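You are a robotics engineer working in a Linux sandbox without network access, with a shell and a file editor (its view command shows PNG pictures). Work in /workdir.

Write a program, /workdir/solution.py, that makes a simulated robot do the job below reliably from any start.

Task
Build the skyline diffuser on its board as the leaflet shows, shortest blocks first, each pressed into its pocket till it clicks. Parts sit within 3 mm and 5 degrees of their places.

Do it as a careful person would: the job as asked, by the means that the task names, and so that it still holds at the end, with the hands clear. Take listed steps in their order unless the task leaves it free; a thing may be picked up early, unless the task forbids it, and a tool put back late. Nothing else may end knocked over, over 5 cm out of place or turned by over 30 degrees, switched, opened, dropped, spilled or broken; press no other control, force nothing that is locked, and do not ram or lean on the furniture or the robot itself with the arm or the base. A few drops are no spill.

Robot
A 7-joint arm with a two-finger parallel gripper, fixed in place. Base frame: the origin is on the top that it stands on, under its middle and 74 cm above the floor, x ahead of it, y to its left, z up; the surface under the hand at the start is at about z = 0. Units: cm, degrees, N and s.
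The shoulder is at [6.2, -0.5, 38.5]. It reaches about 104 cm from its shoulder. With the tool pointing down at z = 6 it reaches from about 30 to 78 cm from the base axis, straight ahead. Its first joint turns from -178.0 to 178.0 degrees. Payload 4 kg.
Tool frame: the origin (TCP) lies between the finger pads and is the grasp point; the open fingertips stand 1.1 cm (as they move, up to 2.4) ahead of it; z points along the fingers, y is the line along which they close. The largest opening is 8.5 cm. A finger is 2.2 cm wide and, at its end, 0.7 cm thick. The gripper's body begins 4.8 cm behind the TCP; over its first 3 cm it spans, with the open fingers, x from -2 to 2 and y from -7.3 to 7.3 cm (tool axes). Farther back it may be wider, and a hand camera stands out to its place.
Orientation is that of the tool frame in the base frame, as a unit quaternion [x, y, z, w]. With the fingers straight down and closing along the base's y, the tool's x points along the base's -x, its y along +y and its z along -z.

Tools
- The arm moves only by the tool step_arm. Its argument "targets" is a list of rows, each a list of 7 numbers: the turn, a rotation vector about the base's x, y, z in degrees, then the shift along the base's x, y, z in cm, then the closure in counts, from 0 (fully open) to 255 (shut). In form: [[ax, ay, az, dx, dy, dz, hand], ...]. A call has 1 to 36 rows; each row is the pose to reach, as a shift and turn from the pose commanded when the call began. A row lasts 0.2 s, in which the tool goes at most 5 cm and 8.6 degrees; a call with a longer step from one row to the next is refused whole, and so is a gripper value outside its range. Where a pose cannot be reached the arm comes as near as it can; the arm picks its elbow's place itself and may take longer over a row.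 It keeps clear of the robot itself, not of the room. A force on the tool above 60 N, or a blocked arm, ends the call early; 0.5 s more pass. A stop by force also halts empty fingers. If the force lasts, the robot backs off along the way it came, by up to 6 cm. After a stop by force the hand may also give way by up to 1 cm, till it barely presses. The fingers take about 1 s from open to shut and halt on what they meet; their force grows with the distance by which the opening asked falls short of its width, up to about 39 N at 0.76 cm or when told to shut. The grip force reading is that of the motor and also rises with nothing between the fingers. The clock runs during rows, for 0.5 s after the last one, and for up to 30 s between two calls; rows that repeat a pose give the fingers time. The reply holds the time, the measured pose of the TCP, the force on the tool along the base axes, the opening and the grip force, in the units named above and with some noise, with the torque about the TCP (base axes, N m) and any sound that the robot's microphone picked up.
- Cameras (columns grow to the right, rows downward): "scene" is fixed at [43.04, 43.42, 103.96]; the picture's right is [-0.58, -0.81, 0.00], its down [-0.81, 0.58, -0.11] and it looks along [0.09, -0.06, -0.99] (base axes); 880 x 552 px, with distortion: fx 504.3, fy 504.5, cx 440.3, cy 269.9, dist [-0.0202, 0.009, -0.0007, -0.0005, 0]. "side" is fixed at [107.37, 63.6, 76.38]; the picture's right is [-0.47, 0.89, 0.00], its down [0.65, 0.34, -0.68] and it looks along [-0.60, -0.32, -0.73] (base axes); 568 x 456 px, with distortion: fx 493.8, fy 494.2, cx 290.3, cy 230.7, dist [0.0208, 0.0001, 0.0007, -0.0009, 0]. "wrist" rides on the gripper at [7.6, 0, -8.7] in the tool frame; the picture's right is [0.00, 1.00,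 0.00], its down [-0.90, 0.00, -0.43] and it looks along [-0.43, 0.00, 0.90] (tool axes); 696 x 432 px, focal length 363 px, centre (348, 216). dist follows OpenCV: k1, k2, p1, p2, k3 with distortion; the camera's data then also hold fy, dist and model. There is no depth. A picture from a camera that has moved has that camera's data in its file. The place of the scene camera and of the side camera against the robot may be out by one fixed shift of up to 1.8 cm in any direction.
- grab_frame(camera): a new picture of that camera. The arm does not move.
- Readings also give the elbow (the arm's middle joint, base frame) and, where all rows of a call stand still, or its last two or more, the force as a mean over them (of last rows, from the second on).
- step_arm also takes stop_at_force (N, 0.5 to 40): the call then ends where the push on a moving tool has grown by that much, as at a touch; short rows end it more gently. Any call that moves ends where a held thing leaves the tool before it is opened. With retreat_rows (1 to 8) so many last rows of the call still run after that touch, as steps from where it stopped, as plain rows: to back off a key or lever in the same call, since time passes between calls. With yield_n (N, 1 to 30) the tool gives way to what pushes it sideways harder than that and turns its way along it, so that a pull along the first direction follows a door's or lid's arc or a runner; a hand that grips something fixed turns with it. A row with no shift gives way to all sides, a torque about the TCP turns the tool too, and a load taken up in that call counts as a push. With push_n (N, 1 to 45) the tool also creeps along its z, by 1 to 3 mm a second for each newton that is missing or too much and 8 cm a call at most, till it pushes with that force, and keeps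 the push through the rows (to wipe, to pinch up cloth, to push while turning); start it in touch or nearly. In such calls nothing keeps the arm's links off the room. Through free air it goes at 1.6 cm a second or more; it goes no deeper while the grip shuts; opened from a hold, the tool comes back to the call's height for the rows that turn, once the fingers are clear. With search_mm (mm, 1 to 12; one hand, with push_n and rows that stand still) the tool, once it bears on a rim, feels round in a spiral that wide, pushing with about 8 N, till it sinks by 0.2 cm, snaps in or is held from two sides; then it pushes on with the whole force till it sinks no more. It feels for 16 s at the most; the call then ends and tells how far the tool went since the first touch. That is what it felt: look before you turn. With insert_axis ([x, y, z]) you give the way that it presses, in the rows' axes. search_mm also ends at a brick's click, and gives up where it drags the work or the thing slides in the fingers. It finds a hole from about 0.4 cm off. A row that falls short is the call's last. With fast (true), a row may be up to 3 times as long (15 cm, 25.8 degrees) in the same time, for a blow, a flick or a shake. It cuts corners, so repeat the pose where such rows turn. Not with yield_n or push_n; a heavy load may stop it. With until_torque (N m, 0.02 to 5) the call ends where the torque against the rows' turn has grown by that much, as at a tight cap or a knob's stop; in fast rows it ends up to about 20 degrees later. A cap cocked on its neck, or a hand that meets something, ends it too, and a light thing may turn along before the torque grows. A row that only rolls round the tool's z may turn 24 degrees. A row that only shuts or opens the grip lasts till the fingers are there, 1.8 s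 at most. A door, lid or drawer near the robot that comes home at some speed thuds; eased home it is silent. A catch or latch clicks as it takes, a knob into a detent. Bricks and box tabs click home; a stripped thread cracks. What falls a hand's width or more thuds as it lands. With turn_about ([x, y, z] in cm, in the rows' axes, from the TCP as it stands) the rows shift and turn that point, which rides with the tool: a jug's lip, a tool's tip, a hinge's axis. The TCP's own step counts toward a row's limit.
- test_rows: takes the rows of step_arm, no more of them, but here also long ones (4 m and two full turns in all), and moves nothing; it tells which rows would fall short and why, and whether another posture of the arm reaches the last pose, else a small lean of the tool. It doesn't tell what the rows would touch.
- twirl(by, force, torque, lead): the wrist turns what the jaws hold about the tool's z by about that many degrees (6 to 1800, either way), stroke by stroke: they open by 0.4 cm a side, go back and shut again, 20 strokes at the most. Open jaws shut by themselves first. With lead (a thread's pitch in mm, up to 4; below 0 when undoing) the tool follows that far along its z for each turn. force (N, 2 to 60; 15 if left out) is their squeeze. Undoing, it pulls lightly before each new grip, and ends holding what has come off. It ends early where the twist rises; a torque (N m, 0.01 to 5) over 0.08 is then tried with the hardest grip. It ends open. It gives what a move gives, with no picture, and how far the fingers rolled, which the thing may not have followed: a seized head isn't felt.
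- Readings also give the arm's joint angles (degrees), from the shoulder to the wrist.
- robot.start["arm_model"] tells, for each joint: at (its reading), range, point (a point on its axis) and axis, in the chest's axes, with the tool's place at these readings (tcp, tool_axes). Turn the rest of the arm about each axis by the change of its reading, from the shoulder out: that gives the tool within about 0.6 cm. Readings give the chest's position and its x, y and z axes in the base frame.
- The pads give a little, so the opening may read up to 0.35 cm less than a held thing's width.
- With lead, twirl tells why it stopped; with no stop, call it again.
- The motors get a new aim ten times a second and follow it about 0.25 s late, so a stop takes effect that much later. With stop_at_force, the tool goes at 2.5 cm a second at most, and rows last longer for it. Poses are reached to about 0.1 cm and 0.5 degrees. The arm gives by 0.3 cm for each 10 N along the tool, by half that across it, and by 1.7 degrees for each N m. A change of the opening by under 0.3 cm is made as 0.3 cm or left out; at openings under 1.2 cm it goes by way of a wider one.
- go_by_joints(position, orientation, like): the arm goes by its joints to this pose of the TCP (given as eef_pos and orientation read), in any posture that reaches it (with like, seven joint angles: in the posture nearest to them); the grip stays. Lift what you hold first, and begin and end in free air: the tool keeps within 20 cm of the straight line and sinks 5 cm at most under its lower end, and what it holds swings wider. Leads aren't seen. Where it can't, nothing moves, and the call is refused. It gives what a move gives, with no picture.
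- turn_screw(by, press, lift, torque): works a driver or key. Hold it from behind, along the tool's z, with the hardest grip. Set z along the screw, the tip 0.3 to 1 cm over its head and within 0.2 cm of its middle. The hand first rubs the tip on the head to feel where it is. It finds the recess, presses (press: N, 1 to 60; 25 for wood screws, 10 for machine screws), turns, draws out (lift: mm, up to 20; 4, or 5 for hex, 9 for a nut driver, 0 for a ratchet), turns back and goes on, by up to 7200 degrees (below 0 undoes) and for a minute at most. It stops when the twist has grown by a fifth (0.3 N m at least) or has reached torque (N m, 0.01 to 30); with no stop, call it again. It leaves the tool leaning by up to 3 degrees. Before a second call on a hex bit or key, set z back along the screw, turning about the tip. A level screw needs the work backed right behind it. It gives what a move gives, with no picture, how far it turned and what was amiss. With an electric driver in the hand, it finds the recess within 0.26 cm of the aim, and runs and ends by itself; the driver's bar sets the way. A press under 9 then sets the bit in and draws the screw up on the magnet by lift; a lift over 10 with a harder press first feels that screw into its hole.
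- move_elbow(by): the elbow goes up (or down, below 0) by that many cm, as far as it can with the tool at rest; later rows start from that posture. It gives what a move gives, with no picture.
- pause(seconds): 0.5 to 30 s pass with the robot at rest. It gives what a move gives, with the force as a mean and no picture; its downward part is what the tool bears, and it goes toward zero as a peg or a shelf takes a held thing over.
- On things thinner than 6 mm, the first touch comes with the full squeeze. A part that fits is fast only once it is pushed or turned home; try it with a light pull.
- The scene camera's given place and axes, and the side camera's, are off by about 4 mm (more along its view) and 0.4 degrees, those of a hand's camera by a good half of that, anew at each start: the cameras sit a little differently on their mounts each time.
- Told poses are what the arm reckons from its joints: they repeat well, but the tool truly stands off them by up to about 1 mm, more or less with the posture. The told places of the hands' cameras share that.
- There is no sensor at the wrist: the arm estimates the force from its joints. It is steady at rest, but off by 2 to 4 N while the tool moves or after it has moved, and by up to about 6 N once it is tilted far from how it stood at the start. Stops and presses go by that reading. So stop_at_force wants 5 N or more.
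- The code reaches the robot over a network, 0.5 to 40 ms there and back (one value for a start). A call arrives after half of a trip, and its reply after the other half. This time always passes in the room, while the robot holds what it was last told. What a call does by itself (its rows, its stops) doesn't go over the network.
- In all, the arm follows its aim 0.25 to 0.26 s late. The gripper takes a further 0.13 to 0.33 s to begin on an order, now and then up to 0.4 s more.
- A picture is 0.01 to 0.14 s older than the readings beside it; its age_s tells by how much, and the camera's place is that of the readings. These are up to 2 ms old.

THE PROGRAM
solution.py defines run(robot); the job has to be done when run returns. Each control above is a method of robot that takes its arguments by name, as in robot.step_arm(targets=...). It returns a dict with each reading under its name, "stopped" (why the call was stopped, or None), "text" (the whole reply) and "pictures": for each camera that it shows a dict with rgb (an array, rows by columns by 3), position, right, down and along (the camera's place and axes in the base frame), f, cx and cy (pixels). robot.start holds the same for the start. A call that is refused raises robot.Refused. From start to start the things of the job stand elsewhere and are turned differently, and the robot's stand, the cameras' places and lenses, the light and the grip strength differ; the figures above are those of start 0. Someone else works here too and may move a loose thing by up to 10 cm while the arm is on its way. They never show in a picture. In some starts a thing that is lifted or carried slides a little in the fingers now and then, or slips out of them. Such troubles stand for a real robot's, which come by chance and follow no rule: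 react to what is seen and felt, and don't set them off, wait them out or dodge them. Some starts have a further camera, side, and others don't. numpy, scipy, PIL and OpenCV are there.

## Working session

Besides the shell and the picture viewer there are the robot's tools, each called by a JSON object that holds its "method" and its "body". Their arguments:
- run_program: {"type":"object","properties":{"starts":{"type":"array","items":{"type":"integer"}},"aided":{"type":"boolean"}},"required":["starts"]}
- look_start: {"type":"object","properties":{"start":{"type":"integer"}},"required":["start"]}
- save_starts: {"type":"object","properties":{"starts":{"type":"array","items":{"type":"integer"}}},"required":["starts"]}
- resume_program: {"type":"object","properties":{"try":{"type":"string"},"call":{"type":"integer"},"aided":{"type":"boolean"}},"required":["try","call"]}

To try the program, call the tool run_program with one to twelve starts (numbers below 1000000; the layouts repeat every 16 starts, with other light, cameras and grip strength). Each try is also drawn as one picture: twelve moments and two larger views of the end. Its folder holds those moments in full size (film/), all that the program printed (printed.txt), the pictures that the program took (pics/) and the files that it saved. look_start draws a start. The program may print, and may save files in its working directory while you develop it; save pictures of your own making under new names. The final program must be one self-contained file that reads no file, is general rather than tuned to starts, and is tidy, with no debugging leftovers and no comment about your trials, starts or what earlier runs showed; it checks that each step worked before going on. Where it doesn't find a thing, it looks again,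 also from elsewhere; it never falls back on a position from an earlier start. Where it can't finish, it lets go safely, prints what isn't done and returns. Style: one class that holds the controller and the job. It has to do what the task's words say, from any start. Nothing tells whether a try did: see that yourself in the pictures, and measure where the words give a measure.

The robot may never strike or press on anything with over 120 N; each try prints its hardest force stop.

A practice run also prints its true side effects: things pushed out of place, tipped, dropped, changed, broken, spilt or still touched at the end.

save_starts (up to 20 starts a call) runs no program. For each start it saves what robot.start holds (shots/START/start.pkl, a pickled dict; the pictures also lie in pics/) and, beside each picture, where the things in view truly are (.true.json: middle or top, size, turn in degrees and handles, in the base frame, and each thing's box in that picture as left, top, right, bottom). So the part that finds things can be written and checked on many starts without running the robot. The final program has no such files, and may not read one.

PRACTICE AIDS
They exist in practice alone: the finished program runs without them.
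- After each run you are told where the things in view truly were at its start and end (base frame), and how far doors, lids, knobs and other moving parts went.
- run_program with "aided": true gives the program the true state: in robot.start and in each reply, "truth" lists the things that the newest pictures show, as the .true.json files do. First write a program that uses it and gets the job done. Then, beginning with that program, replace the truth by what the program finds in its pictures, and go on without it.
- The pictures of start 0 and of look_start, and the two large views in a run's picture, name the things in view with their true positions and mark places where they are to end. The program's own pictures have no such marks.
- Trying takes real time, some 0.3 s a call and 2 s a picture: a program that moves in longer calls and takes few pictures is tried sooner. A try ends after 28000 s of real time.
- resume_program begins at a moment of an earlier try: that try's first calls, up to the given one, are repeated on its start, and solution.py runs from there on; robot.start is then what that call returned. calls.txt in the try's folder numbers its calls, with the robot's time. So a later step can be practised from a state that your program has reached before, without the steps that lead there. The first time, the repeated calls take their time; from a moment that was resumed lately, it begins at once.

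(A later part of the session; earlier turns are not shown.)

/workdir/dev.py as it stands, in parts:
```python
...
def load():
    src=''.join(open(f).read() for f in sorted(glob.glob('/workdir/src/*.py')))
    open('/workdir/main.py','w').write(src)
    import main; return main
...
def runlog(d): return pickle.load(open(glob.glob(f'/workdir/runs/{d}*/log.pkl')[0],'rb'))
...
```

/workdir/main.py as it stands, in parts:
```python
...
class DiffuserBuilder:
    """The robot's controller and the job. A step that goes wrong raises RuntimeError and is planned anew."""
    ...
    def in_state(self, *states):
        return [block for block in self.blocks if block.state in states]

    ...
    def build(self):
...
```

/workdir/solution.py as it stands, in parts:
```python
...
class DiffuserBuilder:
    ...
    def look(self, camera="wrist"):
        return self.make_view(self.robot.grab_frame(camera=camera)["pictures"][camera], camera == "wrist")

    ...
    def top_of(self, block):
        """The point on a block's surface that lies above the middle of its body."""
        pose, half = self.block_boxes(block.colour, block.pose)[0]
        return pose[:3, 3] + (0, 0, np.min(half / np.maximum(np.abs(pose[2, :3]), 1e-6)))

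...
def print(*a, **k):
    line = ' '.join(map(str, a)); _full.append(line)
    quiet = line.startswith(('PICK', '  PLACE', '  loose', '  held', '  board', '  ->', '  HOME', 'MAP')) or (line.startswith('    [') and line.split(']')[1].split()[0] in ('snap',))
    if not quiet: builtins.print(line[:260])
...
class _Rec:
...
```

```bash
cd /workdir && cat src/6_job.py; head -50 tail.txt
```

```text
    # ---------------------------------------------------------------- taking a block

    def shows(self, block, view):
        """False if a block's paint is missing from where it ought to show in the picture."""
        faces = [face for face in self.block_patches(block.colour, block.pose)
                 if face.weights[0] > 0 and (self.eye(view)[:3, 3] - face.points[0]) @ face.normals[0] > 3]
        points = np.concatenate([face.points for face in faces] + [np.zeros((0, 3))])
        points = points[self.in_sight(view, points, self.solids(block))]
        if len(points) < 20:
            return True
        pixels = self.project(view, carry(inv(self.eye(view)), points))
        return sample(self.paints(view)[block.colour], pixels[None]).mean() > 0.55

    def check_loose(self, block, views):
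        """Refits the block to be taken, and makes sure that neither it nor a neighbour has been moved."""
        fit = self.fit_block(block, views, block.slack)
        near = [other for other in self.in_state("loose") if norm(other.pose[:2, 3] - block.pose[:2, 3]) < 20]
        if fit.support < 0.6 or fit.seen < 20 or not all(self.shows(other, views[-1]) for other in near):
            self.doubtful = views[-1:]
            raise RuntimeError(f"the {block.colour} block or a neighbour is not where it was")
        block.pose = fit.pose

    def clear_of(self, block, tool):
        """The tool's pose drawn up along its pads till the fingertips are above the block."""
        up = np.array([0, 0, 1]) - tool[2, 1] * tool[:3, 1]
        top = max(corners(part)[:, 2].max() for part in self.block_boxes(block.colour, block.pose))
        tips = min(corners((tool @ pose, half))[:, 2].min() for pose, half in self.finger_boxes(WIDE_GAP))
        return shift(*up / up[2] * (top + 1.5 - tips)) @ tool

    def take(self, block, grip):
        self.attempted = block.pose @ grip
        gap = self.opening_for(block.pose @ grip, block)
        self.set_gap(gap)
        self.travel(block.pose @ grip)
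        views = [self.look()]
        self.check_loose(block, views)
        self.reach(self.clear_of(block, block.pose @ grip))
        self.check_loose(block, views + [self.look()])
        self.settle(self.clear_of(block, block.pose @ grip))
        self.reach(block.pose @ grip)
        self.settle(block.pose @ grip)
        self.set_gap(0)
        if abs(self.reading["finger_gap"] - GRIP_GAP) > 0.35:
            self.set_gap(max(gap, self.reading["finger_gap"] + 0.6))
            raise RuntimeError(f"the fingers did not get hold of the {block.colour} block")
        miss = np.r_[difference(np.eye(4), inv(block.pose @ grip) @ self.tool)]
        self.held, self.grip, block.state = block, grip @ twist(miss * ALONG_PADS), "held"
        self.rise(3)

    def drag(self, block):
        """Draws a block along under the shut fingertips."""
        self.attempted, way = self.choose_drag(block)
        self.set_gap(0)
        self.travel(self.attempted)
        self.reach(shift(0, 0, 1.5) @ self.attempted)
        self.move(shift(0, 0, -0.6) @ self.attempted, guard=7)
        self.move(shift(0, 0, -8 * GIVE_UP) @ self.tool)
        self.move(shift(*way[:2], -8 * GIVE_UP) @ self.tool, guard=20)
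        self.rise(6)

    # ---------------------------------------------------------------- placing a block

    def check_held(self, view):
        """Measures how the block sits in the fingers, as it may have slid or turned about the pads."""
        block, pads = self.held, self.tool @ shift(0, 0, 1)
        expected = block.pose

        def refit(pose, slack, reaches=(0.8, 0.4, 0.2)):
            block.pose = pose
            return self.fit_block(block, [view], slack, reaches, pads)

        steady = refit(expected, ACROSS_PADS)
        fits = [refit(steady.pose, IN_HAND, (0.3, 0.2, 0.15)), refit(expected, IN_HAND)]
        if max(fit.support for fit in fits) < 0.8:
            changes = grid(np.arange(-2, 2.1, 0.5), [0], np.arange(-2, 4.1, 0.5), [0], np.arange(-45, 46, 5), [0])
            poses = pads @ twist(changes) @ inv(pads) @ expected
            scores = self.evidence([view], [{block.colour: self.votes(view, block.colour)}],
                                   self.block_patches(block.colour), poses)[0]
            fits += [refit(pose, IN_HAND) for pose in poses[np.argsort(-scores)[:60:4]]]
        fit = max(fits, key=lambda trial: trial.contrast)
        turned = norm(difference(steady.pose, fit.pose)[1])
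        if steady.contrast > 0.95 * fit.contrast or (turned < 2 and steady.support > fit.support - 0.1):
            fit = steady
        if fit.support > 0.5:
            sight = carry(fit.pose, [(0, 0, HEIGHT[block.colour] / 2)])[0] - self.eye(view)[:3, 3]
            self.grip = inv(shift(*-EASED * sight) @ fit.pose) @ self.tool
        block.pose = self.tool @ inv(self.grip)

    def check_board(self, view):
        fit = self.fit_board([view])
        if fit.support < 0.55:
            raise RuntimeError("the board is not where it was")
        self.set_board(fit.pose)

    def choose_place(self, may_seat=True):
        """Where the held block goes next: its pose and its pocket, or None for a place on the table."""
        block, best = self.held, (np.inf, None, None)
        if may_seat and block.colour == self.colour_in_turn():
            costs = self.rate_seats(block, self.grip[None])[..., 0]
            cell, quarter = np.unravel_index(np.argmin(costs), costs.shape)
            best = costs.min(), QUARTERS[quarter], self.free_cells(block.colour)[cell]
        if best[0] > REGRIP + 2:
            poses, costs = self.rate_put_downs(block, self.grip[None])
            if np.min(costs, initial=np.inf) < best[0]:
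                spot, quarter, _ = np.unravel_index(np.argmin(costs), costs.shape)
                best = costs.min(), poses[spot] @ QUARTERS[quarter], None
        if not np.isfinite(best[0]):
            raise RuntimeError(f"there is no place to put the {block.colour} block down")
        return best[1:]

    def place(self):
        pose, cell = self.choose_place()
        goal = (self.seat(cell) @ pose if cell else pose) @ self.grip
        self.attempted = goal
        self.travel(goal)
        view = self.look()
        self.check_held(view)
        if cell:
            self.check_board(view)
        if not np.isfinite(self.rate(((self.seat(cell) @ pose if cell else pose) @ self.grip)[None], self.held)[0]):
            self.failed_poses.append(goal)
            if sum(np.allclose(goal, failed, atol=1) for failed in self.failed_poses) < 3:
                return
        if cell:
            self.insert(cell, pose)
        else:
            self.put_down(pose, view)

    def let_go(self, state):
        block, self.held = self.held, None
        block.state = state
        self.set_gap(self.opening_for(self.tool, block))
        self.move(self.clear_of(block, self.tool))

    def put_down(self, pose, view):
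        if not all(self.shows(other, view) for other in self.in_state("loose")):
            self.survey()
        self.reach(shift(0, 0, 1.5) @ pose @ self.grip)
        self.move(shift(0, 0, -0.4) @ pose @ self.grip, guard=6)
        block = self.held
        if block.pose[2, 3] > pose[2, 3] + 0.7:
            raise RuntimeError(f"the {block.colour} block met something above the table")
        self.let_go("loose")
        block.pose, block.slack, block.moves = pose, ON_TABLE, block.moves + 1

    def insert(self, cell, quarter):
        """Lines the held block up over its pocket, lowers it between its neighbours and presses till it clicks."""
        block = self.held
        above = shift(0, 0, max([HEIGHT[other.colour] for other in self.neighbours(cell)], default=FOOT) + 0.8)
        self.reach(above @ self.seat(cell) @ quarter @ self.grip)
        view = self.look()
        self.check_held(view)
        self.check_board(view)
        self.settle(above @ self.seat(cell) @ quarter @ self.grip)
        self.clicked = False
        self.feel_in(cell)
        self.let_go("set")
        block.cell, block.pose, block.was_home = cell, self.seat(cell), False
        upright = turn("z", np.degrees(np.arctan2(-self.tool[0, 1], self.tool[1, 1]))) @ DOWN
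        touch = self.touching(self.top_of(block), upright)
        if self.tool[2, 2] < -0.9 and self.rate(touch[None], block, gap=0)[0] < 5:
            self.press_home(block, touch)

    def feel_in(self, cell):
        """Lowers the held block till its foot is past the pocket's lip. Where it catches, it is lifted a little
        and tried beside that spot, first away from a neighbour whose top is at the height of its shoulder."""
        aims = 0.13 * grid(range(-2, 3), range(-2, 3), [0])
        costs = norm(aims, axis=1) + 0.3 * np.abs(aims @ (inv(self.board.pose) @ self.tool)[:3, 1])
        away = np.zeros(3)
        for _ in range(7):
            pick = np.argmin(costs - 0.7 * aims @ away)
            costs[pick] = np.inf
            self.move(shift(*(self.seat(cell) @ shift(*aims[pick]) - self.held.pose)[:2, 3], 0) @ self.tool)
            height = self.sink()
            if 0.4 < height < FOOT + 0.3:
                self.press(16)
                height = self.sink()
            if height < POCKET_LIP - POCKET_FLOOR:
                return
            self.shaken |= {other.cell for other in self.neighbours(cell)}
            offs = [np.r_[np.subtract(POCKETS[cell], POCKETS[other.cell]), 0] for other in self.neighbours(cell)
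                    if abs(HEIGHT[other.colour] - FOOT - height) < 0.5]
            away = sum((off * (4 / norm(off)) ** 4 / 4 for off in offs), np.zeros(3))
            self.rise(0.6)
        raise RuntimeError(f"the {self.held.colour} block did not go into its pocket")

    def sink(self):
        """Lowers the held block till it bears on something. Returns its height over the pockets' floors."""
        self.move(shift(0, 0, POCKET_FLOOR - 0.2 - self.held.pose[2, 3]) @ self.tool, guard=7)
        return self.held.pose[2, 3] - POCKET_FLOOR

    def press_home(self, block, touch):
        """Presses the block under the hand into its pocket with the shut fingertips, till it clicks."""
        self.set_gap(0)
        for force in (34,) if block.was_home else (30, 30, 36, 42):
            standing_out = self.feel_top(touch)
            if not -0.3 < standing_out < FOOT - 0.1:
                break
            self.press(force if standing_out < 0.4 else 0.6 * force)
            standing_out = self.tool[2, 3] - touch[2, 3]
            if self.clicked:
                standing_out = self.feel_top(touch) if standing_out > 0.3 else standing_out
                break
        self.rise(2)
        if not -0.3 < standing_out < (0.3 if self.clicked else 0.2):
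            block.state = "loose"
            self.jammed.append(block.cell)
            raise RuntimeError(f"the {block.colour} block does not sit in its pocket")
        block.state, block.was_home = "seated", True

    def feel_top(self, touch):
        """Sets the fingertips down on a block. Returns how much higher they rest than at that pose."""
        self.reach(shift(0, 0, 1.6) @ touch)
        self.move(shift(0, 0, -0.4) @ touch, guard=7)
        return self.tool[2, 3] - touch[2, 3]

    def go_and_press(self, block):
        """Goes to a block that stands in its pocket but has not clicked, and presses it."""
        touches, costs = self.rate_touches(block)
        if not np.isfinite(costs.min()):
            raise RuntimeError(f"the hand can't get at the {block.colour} block in its pocket")
        self.attempted = touches[np.argmin(costs)]
        self.set_gap(FULL_GAP)
        self.travel(self.attempted)
        view = self.look()
        self.check_board(view)
        if not self.shows(block, view):
            block.state = "loose"
            raise RuntimeError(f"the {block.colour} block does not stand in its pocket")
        self.clicked = False
        self.press_home(block, self.touching(self.top_of(block), self.attempted))

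    # ---------------------------------------------------------------- the job

    def colour_in_turn(self):
        """The shortest kind that still has a free pocket."""
        return next((colour for colour in HEIGHT if self.free_cells(colour)), None)

    def advance(self):
        """Takes the next step of the job."""
        if self.held:
            return self.place()
        for block in self.in_state("seated"):
            if block.cell in self.shaken and self.rate_touches(block)[1].min() < 5:
                block.state = "set"
        self.shaken = set()
        if self.in_state("set"):
            return self.go_and_press(min(self.in_state("set"), key=lambda block: HEIGHT[block.colour]))
        if self.colour_in_turn():
            self.fetch()

    def fetch(self):
        """Takes a block of the kind in turn, or clears the way to one."""
        blocks = [block for block in self.in_state("loose") if block.colour == self.colour_in_turn()]
        if not blocks:
            raise RuntimeError(f"no {self.colour_in_turn()} block is to be seen")
        choice = self.choose_pick(blocks)
        choice = choice or self.choose_pick([other for block in blocks for other in self.blocks_in_way(block)])
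        if choice:
            return self.take(*choice)
        self.drag(blocks[self.random.integers(len(blocks))])
        self.survey()

    def recover(self):
        """Backs off from a step that went wrong and looks at everything again."""
        if self.attempted is not None:
            self.failed_poses.append(self.attempted)
        self.attempted = None
        self.rise(6)
        self.survey()

    def work(self):
        """Looks round, then goes on till all blocks are home, or till many steps in a row have brought none home."""
        self.prepare()
        unsure, steps, most = False, 0, 0
        while (self.shaken or len(self.in_state("seated")) < len(POCKETS)) and steps < PATIENCE:
            try:
                if unsure:
                    self.recover()
                unsure = False
                self.advance()
            except self.troubles as reason:
                print(f"Looking again: {reason}.")
                unsure, steps = True, steps + 2
            seated = len(self.in_state("seated"))
            steps, most = (0, seated) if seated > most else (steps + 1, most)

    def lay_down(self):
        """Lays what the hand still holds on a free spot of the table."""
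        if self.held:
            pose = self.choose_place(may_seat=False)[0]
            self.travel(pose @ self.grip)
            self.put_down(pose, self.look())

    def withdraw(self):
        """Lifts the hand clear. A block that found no free spot is first set on whatever is under it."""
        if self.held:
            self.move(shift(0, 0, -self.tool[2, 3]) @ self.tool, guard=6)
            self.let_go("loose")
        self.rise(15)

    def build(self):
        for stage in (self.work, self.lay_down, self.withdraw):
            try:
                stage()
            except self.troubles as reason:
                print(f"Stopped: {reason}.")
        home = [block.cell for block in self.in_state("seated")]
        left = [f"row {row + 1}, column {col + 1}" for row, col in POCKETS if (row, col) not in home]
        print(f"Not done: no block has clicked home in {'; '.join(left)}." if left else "The diffuser is built.")


def run(robot):
    DiffuserBuilder(robot).build()


# ================================================================ development tail (not part of the final program)
import pickle, time, traceback, builtins, sys
_full = []
def print(*a, **k):
    line = ' '.join(map(str, a)); _full.append(line)
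    quiet = line.startswith(('PICK', '  PLACE', '  loose', '  held', '  board', '  ->', '  HOME', 'MAP')) or (line.startswith('    [') and line.split(']')[1].split()[0] in ('snap',))
    if not quiet: builtins.print(line[:260])
np.set_printoptions(suppress=True, precision=2, linewidth=200)
class _Rec:
    def __init__(s, robot):
        s.r = robot; s.start = robot.start; s.Refused = robot.Refused; s.log = []; s.truth = robot.start.get('truth')
    def __getattr__(s, name):
        f = getattr(s.r, name)
        def call(**kw):
            try: r = f(**kw)
            except s.Refused as e:
                s.log.append((name, kw, str(e))); print('REFUSED', name, e); raise
            d = dict(r)
            if name == 'grab_frame':
                s.truth = r.get('truth'); d['pictures'] = {c: {k: v for k, v in p.items() if k != 'rgb'} for c, p in r['pictures'].items()}
            s.log.append((name, kw, d))
            st = r.get('stopped') or ''
            if 'as much as was asked' in st: st = 'touch'
            if st == 'touch' and not r.get('heard'): return r
            if name != 'grab_frame' and (st or r.get('heard') or norm(r['contact_force']) > 19 or 'search_mm' in kw): print(f"    [{len(s.log)}] {'SEARCH ' * ('search_mm' in kw)}{st} {r.get('heard') or ''} F={r['contact_force']} {r.get('the tool went since the first touch') or ''} z={r['eef_pos'][2]}")
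            return r
        return call
def _err(b, k):
    if not b.robot.truth: return ''
    c = carry(k.pose, [(0, 0, HEIGHT[k.colour] / 2)])[0]
    T = [t for t in b.robot.truth if k.colour in t['name']]
    if not T: return 'none'
    t = min(T, key=lambda t: norm(c - t['centre']))
    return f"err {c - t['centre']} tilt {np.degrees(np.arccos(min(1, k.pose[2, 2]))):.1f}/{t['tilt']}"
def _wrap(name, after):
    f = getattr(DiffuserBuilder, name)
    def g(s, *a, **kw):
        t = time.process_time(); r = f(s, *a, **kw); after(s, r, time.process_time() - t, *a, **kw); return r
    setattr(DiffuserBuilder, name, g)
_last = {}
def _tilt(T): return round(np.degrees(np.arccos(np.clip(-T[2, 2], -1, 1))))
_wrap('fit_block', lambda s, r, t, *a, **k: _last.update(block=r))
_wrap('fit_board', lambda s, r, t, *a, **k: _last.update(board=r))
_wrap('find_board', lambda s, r, t: print('BOARD', s.board.pose[:2, 3], np.r_[difference(np.eye(4), s.mount)], round(_last['board'].support, 2), len(r), 't', s.reading['t']))
_wrap('read_leaflet', lambda s, r, t, v: print('MAP', ''.join(s.colours.get((i, j), '-')[0] for i in range(4) for j in range(4)), s.sheet.pose[:2, 3], len(v)))
_wrap('take_stock', lambda s, r, t, v: print('STOCK', len(s.blocks), 'views', len(v), f'cpu {t:.0f}', [(k.colour[0], k.pose[:3, 3].round(1).tolist(), float(round(k.pose[2, 2], 1))) for k in s.in_state('loose') if k.pose[2, 2] < .9 or k.slack is ANY_WAY], 't', s.reading['t']))
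_wrap('choose_pick', lambda s, r, t, b: print('PICK', r and (r[0].colour, r[0].pose[:2, 3], 'tilt', _tilt(r[0].pose @ r[1]), 'lean', _tilt(r[1])), f'cpu {t:.1f} [{len(s.robot.log)}] t', s.reading['t']))
_wrap('choose_place', lambda s, r, t, **k: print('  PLACE', r[1] or (r[0][:3, 3], r[0][2, 2]), f'cpu {t:.1f}'))
```

```bash
cd /workdir && cat replay.py; cat t39.py | head -60; sed -n 98,108p runs/018_start70023/full.txt; sed -n 385,415p runs/018_start70023/calls.txt | cut -c1-160; ls runs/018_start70023
```

```text
"""Replays a logged run with its own solution.py; hooks can snapshot the state."""
from dev import *
import copy, io, contextlib
class Done(BaseException): pass
class Ref(Exception): pass
class Robot:
    Refused=Ref
    def __init__(s,run,upto=1e9):
        s.d=glob.glob(f'/workdir/runs/{run}*')[0]; s.start,s.L=runlog(run); s.i=0; s.k=0; s.upto=min(upto,len(s.L)); s.truth=s.start.get('truth')
        s.files=[f for f in sorted(glob.glob(s.d+'/pics/*.png'),key=lambda f:int(f.split('/')[-1].split('_')[0])) if not f.split('/')[-1].startswith('000')]
    def __getattr__(s,name):
        if name.startswith('__'): raise AttributeError(name)
        def call(**kw):
            if s.i>=s.upto: raise Done()
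            n,k,r=s.L[s.i]; s.i+=1
            assert n==name,(s.i,n,name)
            if isinstance(r,str): raise Ref(r)
            if n=='grab_frame':
                r=dict(r); cam=kw['camera']; r['pictures']={cam:dict(r['pictures'][cam],rgb=cv2.imread(s.files[s.k])[:,:,::-1])}; s.k+=1; s.truth=r.get('truth')
            return r
        return call
def module(run):
    src=open(glob.glob(f'/workdir/runs/{run}*')[0]+'/solution.py').read().split('# ================================================================ development')[0]
    m=types.ModuleType('old'); exec(src,m.__dict__); return m
def state(b):
    d={k:v for k,v in b.__dict__.items() if k not in('robot','doubtful')}
    d=copy.deepcopy(d); d['reading']={k:v for k,v in d['reading'].items() if k!='pictures'}; return d
def small(v): return types.SimpleNamespace(**dict(v.__dict__,paints=None,image=v.image.astype(np.float16)))
def big(v): return types.SimpleNamespace(**dict(v.__dict__,paints=None,image=v.image.astype(np.float32)))
def restore(M,d,st=None):
    b=builder(M,st or start(0)); b.__dict__.update(copy.deepcopy(d))
    for k in b.blocks:
        for n in ('ON_TABLE','ANY_WAY'):
            if np.array_equal(k.slack,getattr(M,n)): k.slack=getattr(M,n)
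    return b
def snapshots(run,name,upto=1e9):
    """State and arguments at every call of a method."""
    m=module(run); r=Robot(run,upto); out=[]; f=getattr(m.DiffuserBuilder,name)
    def g(s,*a):
        aa=[small(x) if hasattr(x,'image') else [small(y) for y in x] if isinstance(x,list) and x and hasattr(x[0],'image') else copy.deepcopy(x) for x in a]
        out.append((run,r.i,state(s),aa,r.truth)); return f(s,*a)
    setattr(m.DiffuserBuilder,name,g)
    try:
        with contextlib.redirect_stdout(io.StringIO()): m.DiffuserBuilder(r).build()
    except Done: pass
    return out
if __name__=='__main__':
    run,name=sys.argv[1:3]; S=snapshots(run,name,int(sys.argv[3]) if len(sys.argv)>3 else 1e9); print(run,len(S))
    import os; os.makedirs('snap',exist_ok=True); pickle.dump(S,open(f'snap/{run}_{name}.pkl','wb'))
from replay import *
M=load()
S=pickle.load(open('snap/018_start70023_take_stock.pkl','rb'))
for run,i,st,a,tr in S[-2:]:
    b=restore(M,st,runlog(run)[0]); V=[big(v) for v in a[0]]
    b.blocks=b.in_state('held','set','seated')
    for c in reversed(M.HEIGHT): b.find_blocks(c,V)
    k=[k for k in b.in_state('loose') if k.colour=='teal']
    print(i,len(b.blocks),[(M.carry(x.pose,[(0,0,3)])[0],x.pose[:3,2]) for x in k])
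    if k:
        k=k[0]; T,c=b.rate_touches(k); print('touches',np.isfinite(c).sum(),c.min()); pickle.dump(state(b),open('snap/under.pkl','wb'))
        print(b.choose_pick([k]),len(b.blocks_in_way(k)))
        try: t,w=b.choose_drag(k); print(tl(t),t[:3,3],t[:3,2],w)
        except RuntimeError as e: print(e)
        j,f=b.inverse(T); cl=M.clearance(T,b.hand_boxes(0),b.obstacles(k)); print('ik',f.sum(),'clear',(cl>.1).sum(),'both',(f&(cl>.1)).sum())
        print(np.c_[j,cl,[tl(t) for t in T]][cl>.1].round(1)[:12])
  PLACE (array([ -4.44, -34.02,   0.  ]), np.float64(1.0)) cpu 0.5
  held 0.94/108 moved [-0.15  0.07 -0.22  0.01] 
PICK ('teal', array([ 12.97, -21.  ]), 'tilt', 22, 'lean', 68) cpu 0.8 [380] t 707.8
  loose 0.98/93 
Looking again: the teal block or a neighbour is not where it was.
STOCK 15 views 4 cpu 3 [('b', [26.3, -29.9, 2.0], 0.0), ('r', [51.7, -46.6, 1.9], -0.0), ('t', [10.1, -15.5, 6.0], -1.0)] t 732.3
PICK None cpu 0.0 [399] t 732.3
PICK None cpu 0.0 [399] t 732.3
Looking again: the hand can't get at the teal block.
INSPECT teal [ 15.66 -20.21  13.19] 1 419
INSPECT teal [ 11.48 -16.02   3.86] 1 434
385 714.3 s grab_frame
386 718.1 s step_arm
387 718.1 s grab_frame
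388 719.5 s step_arm
389 721.2 s step_arm
390 722.1 s step_arm
391 724.7 s go_by_joints
392 725.6 s step_arm
393 725.6 s grab_frame
394 728.0 s go_by_joints
395 728.9 s step_arm
396 728.9 s grab_frame
397 731.4 s go_by_joints
398 732.3 s step_arm
399 732.3 s grab_frame
400 737.8 s step_arm
401 738.9 s step_arm
402 740.3 s go_by_joints
403 741.2 s step_arm
404 741.2 s grab_frame
405 743.5 s go_by_joints
406 744.5 s step_arm
407 744.5 s grab_frame
408 746.9 s go_by_joints
409 747.8 s step_arm
410 747.8 s grab_frame
411 760.6 s go_by_joints
412 761.7 s step_arm
413 761.7 s grab_frame
414 768.2 s go_by_joints
415 769.1 s step_arm
calls.txt
film
film.png
full.txt
log.pkl
pics
printed.txt
solution.py
```

```bash
cd /workdir && cat > mkres.py <<'EOF'
from replay import *
import base64
S=pickle.load(open('snap/018_start70023_take_stock.pkl','rb'))
print([s[1] for s in S])
run,i,st,a,tr=[s for s in S if s[1]==399][0]
st0=runlog(run)[0]
st0={k:v for k,v in st0.items()}
st0['pictures']={c:{k:v for k,v in p.items() if k!='rgb'} for c,p in st0['pictures'].items()}
st={k:v for k,v in st.items() if k not in('troubles','reading')}
blob=base64.b64encode(pickle.dumps((st0,st))).decode()
src=open('main.py').read()+open('tail.txt').read()+f'''
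def run(robot):
    import base64
    st0, st = pickle.loads(base64.b64decode("{blob}"))
    rec = _Rec(robot); now = rec.start; rec.start = st0; b = DiffuserBuilder(rec)
    b.__dict__.update(st); b.reading = now
    b.prepare = b.survey
    try: b.build()
    except Exception: traceback.print_exc(file=__import__('sys').stdout)
    print('END t', b.reading['t'], 'calls', len(rec.log), 'seated', len(b.in_state('seated')))
    open('full.txt', 'w').write('\\n'.join(_full))
'''
open('solution.py','w').write(src)
print(st.keys(), len(blob))
EOF
python mkres.py && python -c "import solution"
```

```text
[20, 137, 301, 399, 410]
dict_keys(['closure', 'clicked', 'random', 'shoulder', 'links', 'lens', 'mount', 'wood', 'board', 'sheet', 'held', 'grip', 'blocks', 'colours', 'table_points', 'attempted', 'failed_poses', 'jammed', 'shaken']) 14260
```

{"method": "resume_program", "body": {"try": "018_start70023", "call": 399}}

```text
start 70023: the program ran to its end; ended at 1465 s after 342 calls; force stops 0; side effects: none; picture: runs/020_start70023/film.png
truly, at the start (base frame, cm): diffuser board middle [32.2, -39.9, 2.2], turned 135.0 degrees; yellow block middle [32.8, -16.1, 1.8], turned 148.0 degrees; yellow block middle [60.0, -46.2, 1.8], turned 161.0 degrees; yellow block middle [24.6, -13.9, 1.8], turned 110.0 degrees; yellow block middle [33.8, -58.9, 1.8], turned 146.0 degrees; teal block middle [44.6, -47.8, 3.0], turned 111.0 degrees; teal block middle [10.5, -23.0, 1.9], turned 37.0 degrees; teal block middle [14.0, -38.1, 1.9], turned -39.0 degrees; red block middle [49.9, -42.8, 1.9], turned -67.0 degrees; red block middle [39.5, -53.2, 4.3], turned 137.0 degrees; red block middle [41.1, -25.3, 4.3], turned 107.0 degrees; red block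 middle [42.6, -63.1, 4.3], turned 125.0 degrees; black block middle [27.9, -20.7, 5.5], turned 142.0 degrees; black block middle [52.4, -55.8, 5.5], turned 141.0 degrees; black block middle [21.0, -31.9, 1.9], turned 20.0 degrees; black block middle [6.4, -30.4, 5.5], turned 110.0 degrees
truly, at the end (base frame, cm): diffuser board middle [32.3, -39.9, 2.2], turned 135.0 degrees; yellow block middle [28.9, -46.1, 5.1], turned 135.0 degrees; yellow block middle [28.9, -34.8, 5.1], turned 135.0 degrees; yellow block middle [40.2, -40.4, 5.1], turned -135.0 degrees; yellow block middle [34.5, -40.4, 5.1], turned 135.0 degrees; teal block middle [34.5, -34.8, 6.3], turned -45.0 degrees; teal block middle [10.1, -13.5, 1.9], turned 71.0 degrees; teal block middle [23.2, -40.4, 6.3], turned -45.0 degrees; red block middle [49.9, -42.8, 1.9], turned -67.0 degrees; red block middle [39.5, -53.2, 4.3], turned 137.0 degrees; red block middle [41.1, -25.3, 4.3], turned 107.0 degrees; red block middle [42.6, -63.1, 4.3], turned 125.0 degrees; black block middle [27.9, -20.7, 5.5], turned 142.0 degrees; black block middle [52.4, -55.8, 5.5], turned 141.0 degrees; black block middle [21.0, -31.9, 1.9], turned 20.0 degrees; black block middle [-4.7, -34.1, 5.5], turned -60.0 degrees
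ack [ 35.   -31.33   8.26] 0 178
STOCK 15 views 6 cpu 5 [('b', [26.2, -29.8, 1.9], 0.0), ('r', [51.7, -46.6, 1.9], -0.0), ('t', [13.0, -12.1, 1.9], -0.0)] t 1122.4
DRAG teal [ 12.99 -12.12   1.9 ] 50 [ 5.   -8.66  0.  ] 178
INSPECT black [ 36.93 -32.89   8.16] 0 206
STOCK 15 views 6 cpu 5 [('b', [26.2, -29.8, 1.9], 0.0), ('r', [51.7, -46.6, 1.9], -0.0), ('t', [12.8, -11.8, 1.9], -0.0)] t 1199.8
Looking again: the hand can't get at the teal block.
STOCK 15 views 3 cpu 3 [('b', [26.2, -29.8, 1.9], 0.0), ('r', [51.7, -46.6, 1.9], -0.0), ('t', [12.8, -11.8, 1.9], -0.0)] t 1217.4
Looking again: the hand can't get at the teal block.
INSPECT black [ 35.11 -31.13   8.14] 0 237
STOCK 15 views 6 cpu 7 [('b', [26.2, -29.8, 1.9], 0.0), ('r', [51.7, -46.6, 1.9], -0.0), ('t', [12.8, -11.8, 1.9], 0.0)] t 1260.4
Looking again: the hand can't get at the teal block.
STOCK 15 views 3 cpu 4 [('b', [26.2, -29.8, 1.9], 0.0), ('r', [51.7, -46.6, 1.9], -0.0), ('t', [12.8, -11.8, 1.9], -0.0)] t 1279.1
Looking again: the hand can't get at the teal block.
STOCK 15 views 3 cpu 4 [('b', [26.2, -29.8, 1.9], 0.0), ('r', [51.7, -46.6, 1.9], -0.0), ('t', [12.8, -11.8, 1.9], -0.0)] t 1295.7
Looking again: the hand can't get at the teal block.
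STOCK 15 views 3 cpu 3 [('b', [26.3, -29.8, 1.9], 0.0), ('r', [51.7, -46.6, 1.9], -0.0), ('t', [12.8, -11.8, 1.9], -0.0)] t 1312.9
Looking again: the hand can't get at the teal block.
STOCK 15 views 3 cpu 3 [('b', [26.3, -29.8, 1.9], 0.0), ('r', [51.7, -46.6, 1.9], -0.0), ('t', [12.8, -11.8, 1.9], -0.0)] t 1328.2
Looking again: the hand can't get at the teal block.
INSPECT black [ 35.31 -31.28   8.22] 0 301
STOCK 15 views 6 cpu 6 [('b', [26.3, -29.8, 1.9], 0.0), ('r', [51.7, -46.6, 1.9], -0.0), ('t', [12.9, -11.8, 1.9], -0.0)] t 1372.2
Looking again: the hand can't get at the teal block.
INSPECT black [ 36.7  -32.73   8.16] 0 321
STOCK 15 views 6 cpu 5 [('b', [26.2, -29.8, 1.9], 0.0), ('r', [51.7, -46.6, 1.9], -0.0), ('t', [12.8, -11.8, 1.9], 0.0)] t 1417.7
Looking again: the hand can't get at the teal block.
INSPECT black [ 36.71 -32.62   9.34] 0 341
STOCK 15 views 6 cpu 5 [('b', [26.2, -29.8, 1.9], 0.0), ('r', [51.7, -46.6, 1.9], -0.0), ('t', [12.9, -11.8, 1.9], 0.0)] t 1462.1
Looking again: the hand can't get at the teal block.
Not done: no block has clicked home in row 1, column 1; row 1, column 3; row 2, column 1; row 2, column 2; row 2, column 4; row 3, column 1; row 3, column 3; row 4, column 2; row 4, column 4.
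END t 1465.2 calls 342 seated 6
```

```bash
cd /workdir && head -32 runs/020_start70023/full.txt | cut -c1-220; ls runs/020_start70023/pics | head -50; sed -n 398,470p runs/020_start70023/calls.txt | cut -c1-140
```

```text
STOCK 15 views 3 cpu 3 [('b', [26.3, -29.8, 1.9], 0.0), ('r', [51.7, -46.6, 1.9], -0.0), ('t', [13.3, -13.1, 1.9], -0.0)] t 742.7
PICK None cpu 0.0 [10] t 742.7
PICK None cpu 0.0 [10] t 742.7
DRAG teal [ 13.27 -13.12   1.9 ] 20 [ 3.  -5.2  0. ] 10
INSPECT teal [ 13.06 -19.03   9.72] 0 38
INSPECT black [ 34.82 -30.93   7.51] 0 47
STOCK 15 views 9 cpu 7 [('b', [26.2, -29.8, 1.9], 0.0), ('r', [51.7, -46.6, 1.9], -0.0), ('t', [13.0, -12.8, 1.9], -0.0)] t 832.1
PICK None cpu 0.0 [47] t 832.1
PICK None cpu 0.0 [47] t 832.1
DRAG teal [ 13.01 -12.8    1.91] 20 [ 5.   -8.66  0.  ] 47
STOCK 15 views 3 cpu 3 [('b', [26.2, -29.8, 1.9], 0.0), ('r', [51.7, -46.6, 1.9], -0.0), ('t', [13.1, -12.8, 1.9], -0.0)] t 870.3
PICK None cpu 0.0 [66] t 870.3
PICK None cpu 0.0 [66] t 870.3
DRAG teal [ 13.06 -12.82   1.9 ] 20 [ 5.   -8.66  0.  ] 66
INSPECT black [ 35.29 -31.83   8.77] 0 94
STOCK 15 views 6 cpu 5 [('b', [26.2, -29.8, 1.9], 0.0), ('r', [51.7, -46.6, 1.9], -0.0), ('t', [13.4, -13.1, 1.9], -0.0)] t 932.1
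PICK None cpu 0.0 [94] t 932.1
PICK None cpu 0.0 [94] t 932.1
DRAG teal [ 13.38 -13.08   1.9 ] 20 [ 3.  -5.2  0. ] 94
INSPECT teal [ 14.59 -20.56  13.78] 0 122
INSPECT black [ 34.44 -31.57   8.31] 0 131
STOCK 15 views 9 cpu 6 [('b', [26.2, -29.8, 1.9], 0.0), ('r', [51.7, -46.6, 1.9], -0.0), ('t', [13.2, -12.7, 1.9], 0.0)] t 1023.0
PICK None cpu 0.0 [131] t 1023.0
PICK None cpu 0.0 [131] t 1023.0
DRAG teal [ 13.21 -12.71   1.88] 20 [ 5.   -8.66  0.  ] 131
STOCK 15 views 3 cpu 2 [('b', [26.2, -29.8, 1.9], 0.0), ('r', [51.7, -46.6, 1.9], -0.0), ('t', [13.2, -12.4, 1.9], -0.0)] t 1060.2
PICK None cpu 0.0 [150] t 1060.2
PICK None cpu 0.0 [150] t 1060.2
DRAG teal [ 13.17 -12.44   1.9 ] 30 [ 5.   -8.66  0.  ] 150
INSPECT black [ 35.   -31.33   8.26] 0 178
STOCK 15 views 6 cpu 5 [('b', [26.2, -29.8, 1.9], 0.0), ('r', [51.7, -46.6, 1.9], -0.0), ('t', [13.0, -12.1, 1.9], -0.0)] t 1122.4
PICK None cpu 0.0 [178] t 1122.4
448_wrist.json
448_wrist.png
452_wrist.json
452_wrist.png
455_wrist.json
455_wrist.png
458_wrist.json
458_wrist.png
472_wrist.json
472_wrist.png
475_wrist.json
475_wrist.png
478_wrist.json
478_wrist.png
481_wrist.json
481_wrist.png
484_wrist.json
484_wrist.png
488_wrist.json
488_wrist.png
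491_wrist.json
491_wrist.png
494_wrist.json
494_wrist.png
497_wrist.json
497_wrist.png
511_wrist.json
511_wrist.png
514_wrist.json
514_wrist.png
517_wrist.json
517_wrist.png
531_wrist.json
531_wrist.png
534_wrist.json
534_wrist.png
537_wrist.json
537_wrist.png
540_wrist.json
540_wrist.png
543_wrist.json
543_wrist.png
546_wrist.json
546_wrist.png
560_wrist.json
560_wrist.png
563_wrist.json
563_wrist.png
566_wrist.json
566_wrist.png
398 732.3 s step_arm
399 732.3 s grab_frame
400 733.4 s step_arm
401 735.3 s go_by_joints
402 736.2 s step_arm
403 736.3 s grab_frame
404 738.5 s go_by_joints
405 739.4 s step_arm
406 739.4 s grab_frame
407 741.8 s go_by_joints
408 742.7 s step_arm
409 742.8 s grab_frame
410 749.7 s step_arm
411 751.7 s go_by_joints
412 752.6 s step_arm
413 756.3 s step_arm
414 758.0 s step_arm
415 758.9 s step_arm
416 762.2 s step_arm
417 763.5 s step_arm
418 766.0 s step_arm
419 767.0 s step_arm
420 769.0 s go_by_joints
421 769.9 s step_arm
422 769.9 s grab_frame
423 772.3 s go_by_joints
424 773.2 s step_arm
425 773.2 s grab_frame
426 775.6 s go_by_joints
427 776.5 s step_arm
428 776.5 s grab_frame
429 787.2 s go_by_joints
430 788.1 s step_arm
431 788.1 s grab_frame
432 794.7 s go_by_joints
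433 795.6 s step_arm
434 795.6 s grab_frame
435 802.1 s go_by_joints
436 803.0 s step_arm
437 803.0 s grab_frame
438 816.3 s go_by_joints
439 817.2 s step_arm
440 817.2 s grab_frame
441 823.8 s go_by_joints
442 824.7 s step_arm
443 824.7 s grab_frame
444 831.2 s go_by_joints
445 832.1 s step_arm
446 832.2 s grab_frame
447 837.1 s step_arm
448 843.8 s go_by_joints
449 844.7 s step_arm
450 848.4 s step_arm
451 850.1 s step_arm
452 851.0 s step_arm
453 855.9 s step_arm
454 857.2 s step_arm
455 860.0 s step_arm
456 860.9 s step_arm
457 862.9 s go_by_joints
458 863.8 s step_arm
459 863.8 s grab_frame
460 866.0 s go_by_joints
461 866.9 s step_arm
462 867.0 s grab_frame
463 869.4 s go_by_joints
464 870.3 s step_arm
465 870.3 s grab_frame
466 877.1 s step_arm
467 879.2 s go_by_joints
468 880.1 s step_arm
469 883.9 s step_arm
470 885.5 s step_arm
```

View /workdir/runs/020_start70023/film.png

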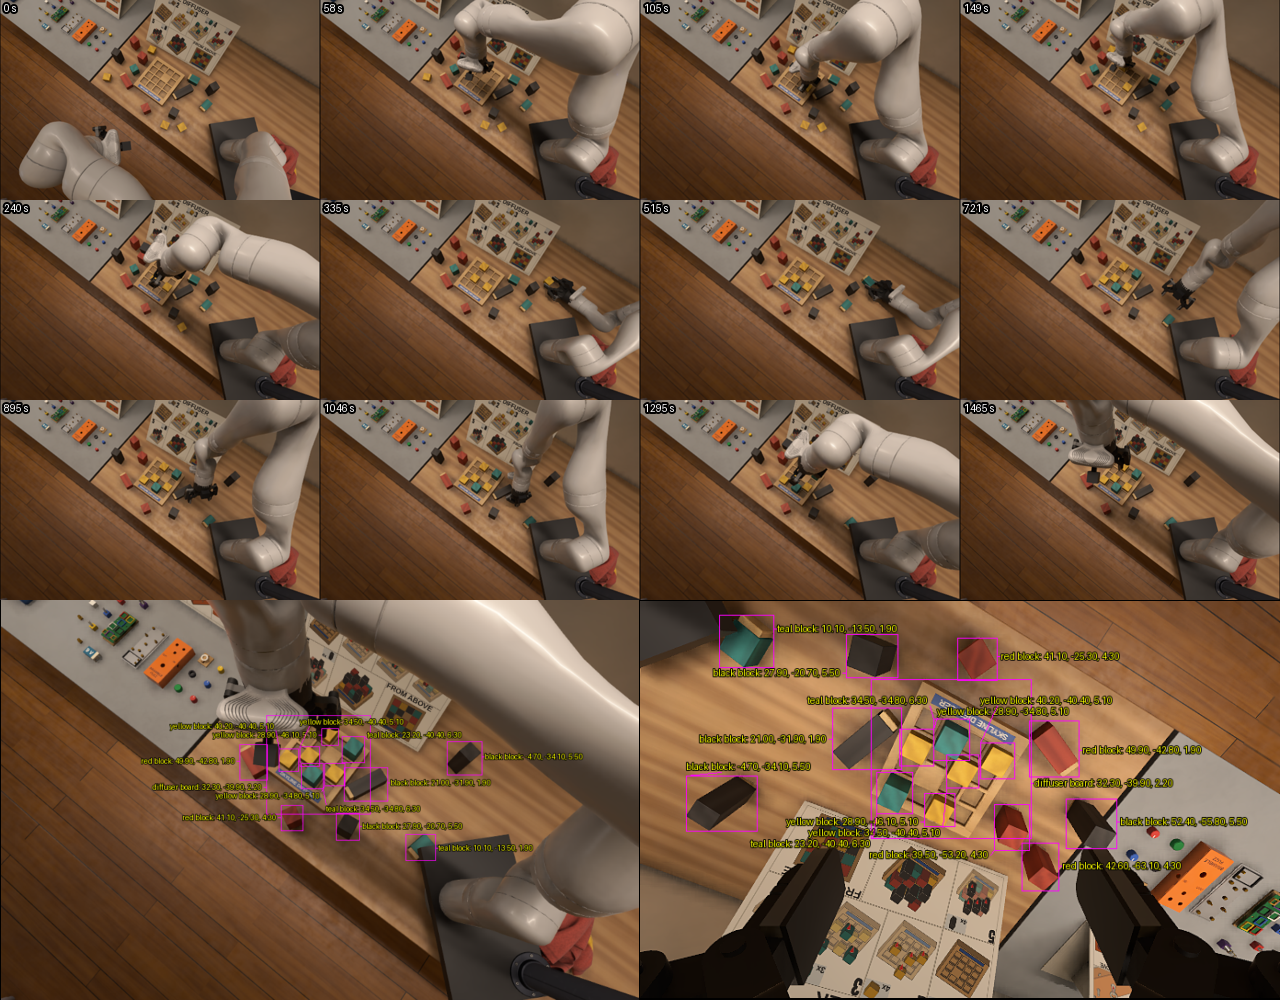

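```bash
cd /workdir && grep -H -A3 "^DRAG" runs/0{0,1}*/full.txt runs/0{0,1}*/printed.txt 2>/dev/null | cut -c1-230 | head -40; cat >> solution.py <<'EOF'

_dr = DiffuserBuilder.drag
class _Stop(BaseException): pass
def _drag(s, k):
    n = len(s.robot.log); print('top', s.top_of(k))
    _dr(s, k)
    print('attempted', s.attempted)
    for name, kw, r in s.robot.log[n:]:
        if isinstance(r, dict): print(name, np.round(kw.get('targets', [[0]])[-1], 2), r['eef_pos'], r['contact_force'], r['ft_torque'], r['joint angles'], (r['stopped'] or '')[:40])
    s.look('scene'); s.look()
    raise KeyError('stop')
DiffuserBuilder.drag = _drag
EOF
```

```text
runs/013_start39/full.txt:DRAG black [ 26.19 -29.89   1.87] 0 [-2.6  1.5  0. ] 20
runs/013_start39/full.txt-    [27]   F=[6.8, -1.4, 19.8]  z=6.19
runs/013_start39/full.txt-INSPECT yellow [ 59.8  -46.26   3.83] 0 48
runs/013_start39/full.txt-STOCK 15 views 6 cpu 4 [('b', [23.8, -28.7, 1.9], 0.0), ('r', [51.7, -46.7, 1.9], -0.0), ('t', [13.0, -21.1, 1.9], 0.0), ('t', [16.4, -39.9, 1.9], 0.0)] t 109.8
--
runs/013_start39/full.txt:DRAG red [ 51.69 -46.67   1.91] 0 [3.  5.2 0. ] 48
runs/013_start39/full.txt-INSPECT black [ 35.81 -31.74   7.3 ] 0 76
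runs/013_start39/full.txt-STOCK 15 views 6 cpu 5 [('b', [23.9, -28.7, 1.9], -0.0), ('r', [54.8, -41.3, 1.9], 0.0), ('t', [13.0, -21.1, 1.9], 0.0), ('t', [16.4, -40.0, 1.9], 0.0)] t 171.9
runs/013_start39/full.txt-MOVED [ 3.12  5.33 -0.    0.01 -0.    0.7 ]
runs/013_start39/full.txt:DRAG yellow [ 32.83 -16.06   0.  ] 0 [3. 0. 0.] 76
runs/013_start39/full.txt-STOCK 15 views 3 cpu 3 [('b', [23.9, -28.7, 1.9], -0.0), ('r', [54.8, -41.4, 1.9], 0.0), ('t', [13.0, -21.1, 1.9], 0.0), ('t', [16.4, -40.0, 1.9], 0.0)] t 204.4
runs/013_start39/full.txt-MOVED [ 2.2  -0.13  0.   -0.    0.   -0.81]
runs/013_start39/full.txt-Not done: no block has clicked home in row 1, column 1; row 1, column 2; row 1, column 3; row 1, column 4; row 2, column 1; row 2, column 2; row 2, column 4; row 3, column 1; row 3, column 2; row 3, colum
--
runs/013_start39/printed.txt:DRAG black [ 26.19 -29.89   1.87] 0 [-2.6  1.5  0. ] 20
runs/013_start39/printed.txt-    [27]   F=[6.8, -1.4, 19.8]  z=6.19
runs/013_start39/printed.txt-INSPECT yellow [ 59.8  -46.26   3.83] 0 48
runs/013_start39/printed.txt-STOCK 15 views 6 cpu 4 [('b', [23.8, -28.7, 1.9], 0.0), ('r', [51.7, -46.7, 1.9], -0.0), ('t', [13.0, -21.1, 1.9], 0.0), ('t', [16.4, -39.9, 1.9], 0.0)] t 109.8
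--
runs/013_start39/printed.txt:DRAG red [ 51.69 -46.67   1.91] 0 [3.  5.2 0. ] 48
runs/013_start39/printed.txt-INSPECT black [ 35.81 -31.74   7.3 ] 0 76
runs/013_start39/printed.txt-STOCK 15 views 6 cpu 5 [('b', [23.9, -28.7, 1.9], -0.0), ('r', [54.8, -41.3, 1.9], 0.0), ('t', [13.0, -21.1, 1.9], 0.0), ('t', [16.4, -40.0, 1.9], 0.0)] t 171.9
runs/013_start39/printed.txt-MOVED [ 3.12  5.33 -0.    0.01 -0.    0.7 ]
runs/013_start39/printed.txt:DRAG yellow [ 32.83 -16.06   0.  ] 0 [3. 0. 0.] 76
runs/013_start39/printed.txt-STOCK 15 views 3 cpu 3 [('b', [23.9, -28.7, 1.9], -0.0), ('r', [54.8, -41.4, 1.9], 0.0), ('t', [13.0, -21.1, 1.9], 0.0), ('t', [16.4, -40.0, 1.9], 0.0)] t 204.4
runs/013_start39/printed.txt-MOVED [ 2.2  -0.13  0.   -0.    0.   -0.81]
runs/013_start39/printed.txt-Not done: no block has clicked home in row 1, column 1; row 1, column 2; row 1, column 3; row 1, column 4; row 2, column 1; row 2, column 2; row 2, column 4; row 3, column 1; row 3, column 2; row 3, co
```

{"method": "resume_program", "body": {"try": "018_start70023", "call": 399}}

```text
start 70023: the program ran to its end; ended at 763 s after 20 calls; force stops 0; side effects: none; picture: runs/021_start70023/film.png
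truly, at the start (base frame, cm): diffuser board middle [32.2, -39.9, 2.2], turned 135.0 degrees; yellow block middle [32.8, -16.1, 1.8], turned 148.0 degrees; yellow block middle [60.0, -46.2, 1.8], turned 161.0 degrees; yellow block middle [24.6, -13.9, 1.8], turned 110.0 degrees; yellow block middle [33.8, -58.9, 1.8], turned 146.0 degrees; teal block middle [44.6, -47.8, 3.0], turned 111.0 degrees; teal block middle [10.5, -23.0, 1.9], turned 37.0 degrees; teal block middle [14.0, -38.1, 1.9], turned -39.0 degrees; red block middle [49.9, -42.8, 1.9], turned -67.0 degrees; red block middle [39.5, -53.2, 4.3], turned 137.0 degrees; red block middle [41.1, -25.3, 4.3], turned 107.0 degrees; red block middle [42.6, -63.1, 4.3], turned 125.0 degrees; black block middle [27.9, -20.7, 5.5], turned 142.0 degrees; black block middle [52.4, -55.8, 5.5], turned 141.0 degrees; black block middle [21.0, -31.9, 1.9], turned 20.0 degrees; black block middle [6.4, -30.4, 5.5], turned 110.0 degrees
truly, at the end (base frame, cm): diffuser board middle [32.3, -39.9, 2.2], turned 135.0 degrees; yellow block middle [28.9, -46.1, 5.1], turned 135.0 degrees; yellow block middle [28.9, -34.8, 5.1], turned 135.0 degrees; yellow block middle [40.2, -40.4, 5.1], turned -135.0 degrees; yellow block middle [34.5, -40.4, 5.1], turned 135.0 degrees; teal block middle [34.5, -34.8, 6.3], turned -45.0 degrees; teal block middle [10.8, -20.8, 1.9], turned 38.0 degrees; teal block middle [23.2, -40.4, 6.3], turned -45.0 degrees; red block middle [49.9, -42.8, 1.9], turned -67.0 degrees; red block middle [39.5, -53.2, 4.3], turned 137.0 degrees; red block middle [41.1, -25.3, 4.3], turned 107.0 degrees; red block middle [42.6, -63.1, 4.3], turned 125.0 degrees; black block middle [27.9, -20.7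, 5.5], turned 142.0 degrees; black block middle [52.4, -55.8, 5.5], turned 141.0 degrees; black block middle [21.0, -31.9, 1.9], turned 20.0 degrees; black block middle [-4.7, -34.1, 5.5], turned -60.0 degrees
STOCK 15 views 3 cpu 3 [('b', [26.3, -29.8, 1.9], 0.0), ('r', [51.7, -46.6, 1.9], -0.0), ('t', [13.3, -13.1, 1.9], -0.0)] t 742.7
top [ 10.45 -15.25   3.8 ]
DRAG teal [ 13.27 -13.1    1.9 ] 20 [ -0. -10.   0.] 10
attempted [[  0.24  -0.97  -0.09  10.73]
 [ -0.91  -0.26   0.33 -16.3 ]
 [ -0.34   0.    -0.94   6.45]
 [  0.     0.     0.     1.  ]]
step_arm [  0.   0.   0.   0.   0.   0. 255.] [31.6, -33.07, 35.27] [-1.7, -1.1, -1.3] [0.14, -0.53, 0.12] [-51.6, 5.7, 0.2, 114.9, 1.3, 39.4, 0.7] 
go_by_joints [0] [10.7, -16.28, 15.12] [-2.8, -0.8, 1.8] [0.0, -0.46, -0.02] [-74.0, 29.9, 1.0, 138.1, -1.3, 31.9, 1.1] 
step_arm [  0.1    0.17   0.09   0.03  -0.02   0.03 255.  ] [10.72, -16.27, 15.21] [-2.8, -1.2, 0.6] [0.08, -0.41, -0.05] [-73.8, 29.7, 1.0, 138.1, -1.3, 32.1, 1.0] 
step_arm [  0.1    0.17   0.09   0.01  -0.03  -7.26 255.  ] [10.76, -16.33, 7.89] [-2.9, -1.7, -0.1] [0.25, -0.5, -0.09] [-73.8, 44.8, 0.8, 138.8, -2.0, 16.5, 1.4] 
step_arm [ -0.1   -0.25  -0.06  -0.03   0.03  -2.04 255.  ] [10.75, -16.33, 6.41] [-0.9, -0.4, 1.8] [0.04, -0.22, -0.01] [-73.9, 47.8, 0.6, 138.7, -2.2, 13.6, 1.6] stopped in row 6: the force on the tool 
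step_arm [  0.     0.     0.     0.     0.    -0.45 255.  ] [10.74, -16.32, 6.4] [-0.9, -0.7, 12.8] [0.02, -0.21, -0.01] [-73.9, 47.9, 0.6, 138.7, -2.2, 13.5, 1.6] 
step_arm [  0.     0.     0.    -0.   -10.    -0.45 255.  ] [10.8, -20.8, 6.41] [-2.5, -0.5, 2.8] [0.01, -0.38, 0.04] [-75.6, 47.8, 1.4, 129.9, -1.3, 23.4, 3.1] stopped in row 13: the force on the tool
step_arm [  0.   0.   0.   0.   0.   6. 255.] [10.82, -20.87, 12.4] [-2.0, -1.4, -1.3] [0.26, -0.22, -0.11] [-75.2, 37.3, 2.0, 129.9, -1.0, 33.8, 3.0] 
Traceback (most recent call last):
  File "solution.py", line 1647, in run
    try: b.build()
         ~~~~~~~^^
  File "solution.py", line 1551, in build
    stage()
    ~~~~~^^
  File "solution.py", line 1527, in work
    self.advance()
    ~~~~~~~~~~~~^^
  File "solution.py", line 1496, in advance
    self.fetch()
    ~~~~~~~~~~^^
  File "solution.py", line 1507, in fetch
    self.drag(blocks[self.random.integers(len(blocks))])
    ~~~~~~~~~^^^^^^^^^^^^^^^^^^^^^^^^^^^^^^^^^^^^^^^^^^^
  File "solution.py", line 1661, in _drag
    raise KeyError('stop')
KeyError: 'stop'
END t 763.1 calls 20 seated 6
```

```bash
cd /workdir && cat >> solution.py <<'EOF'

_cd = DiffuserBuilder.choose_drag
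DiffuserBuilder.choose_drag = lambda s, k: (_cd(s, k)[0], np.array([3, -5.2, 0]))
_mv = DiffuserBuilder.move
def _move(s, goal, guard=None):
    if guard == 20: s.look(); s.look('scene')
    r = _mv(s, goal, guard)
    if guard == 20: s.look(); s.look('scene')
    return r
DiffuserBuilder.move = _move
EOF
```

```text
(no output)
```

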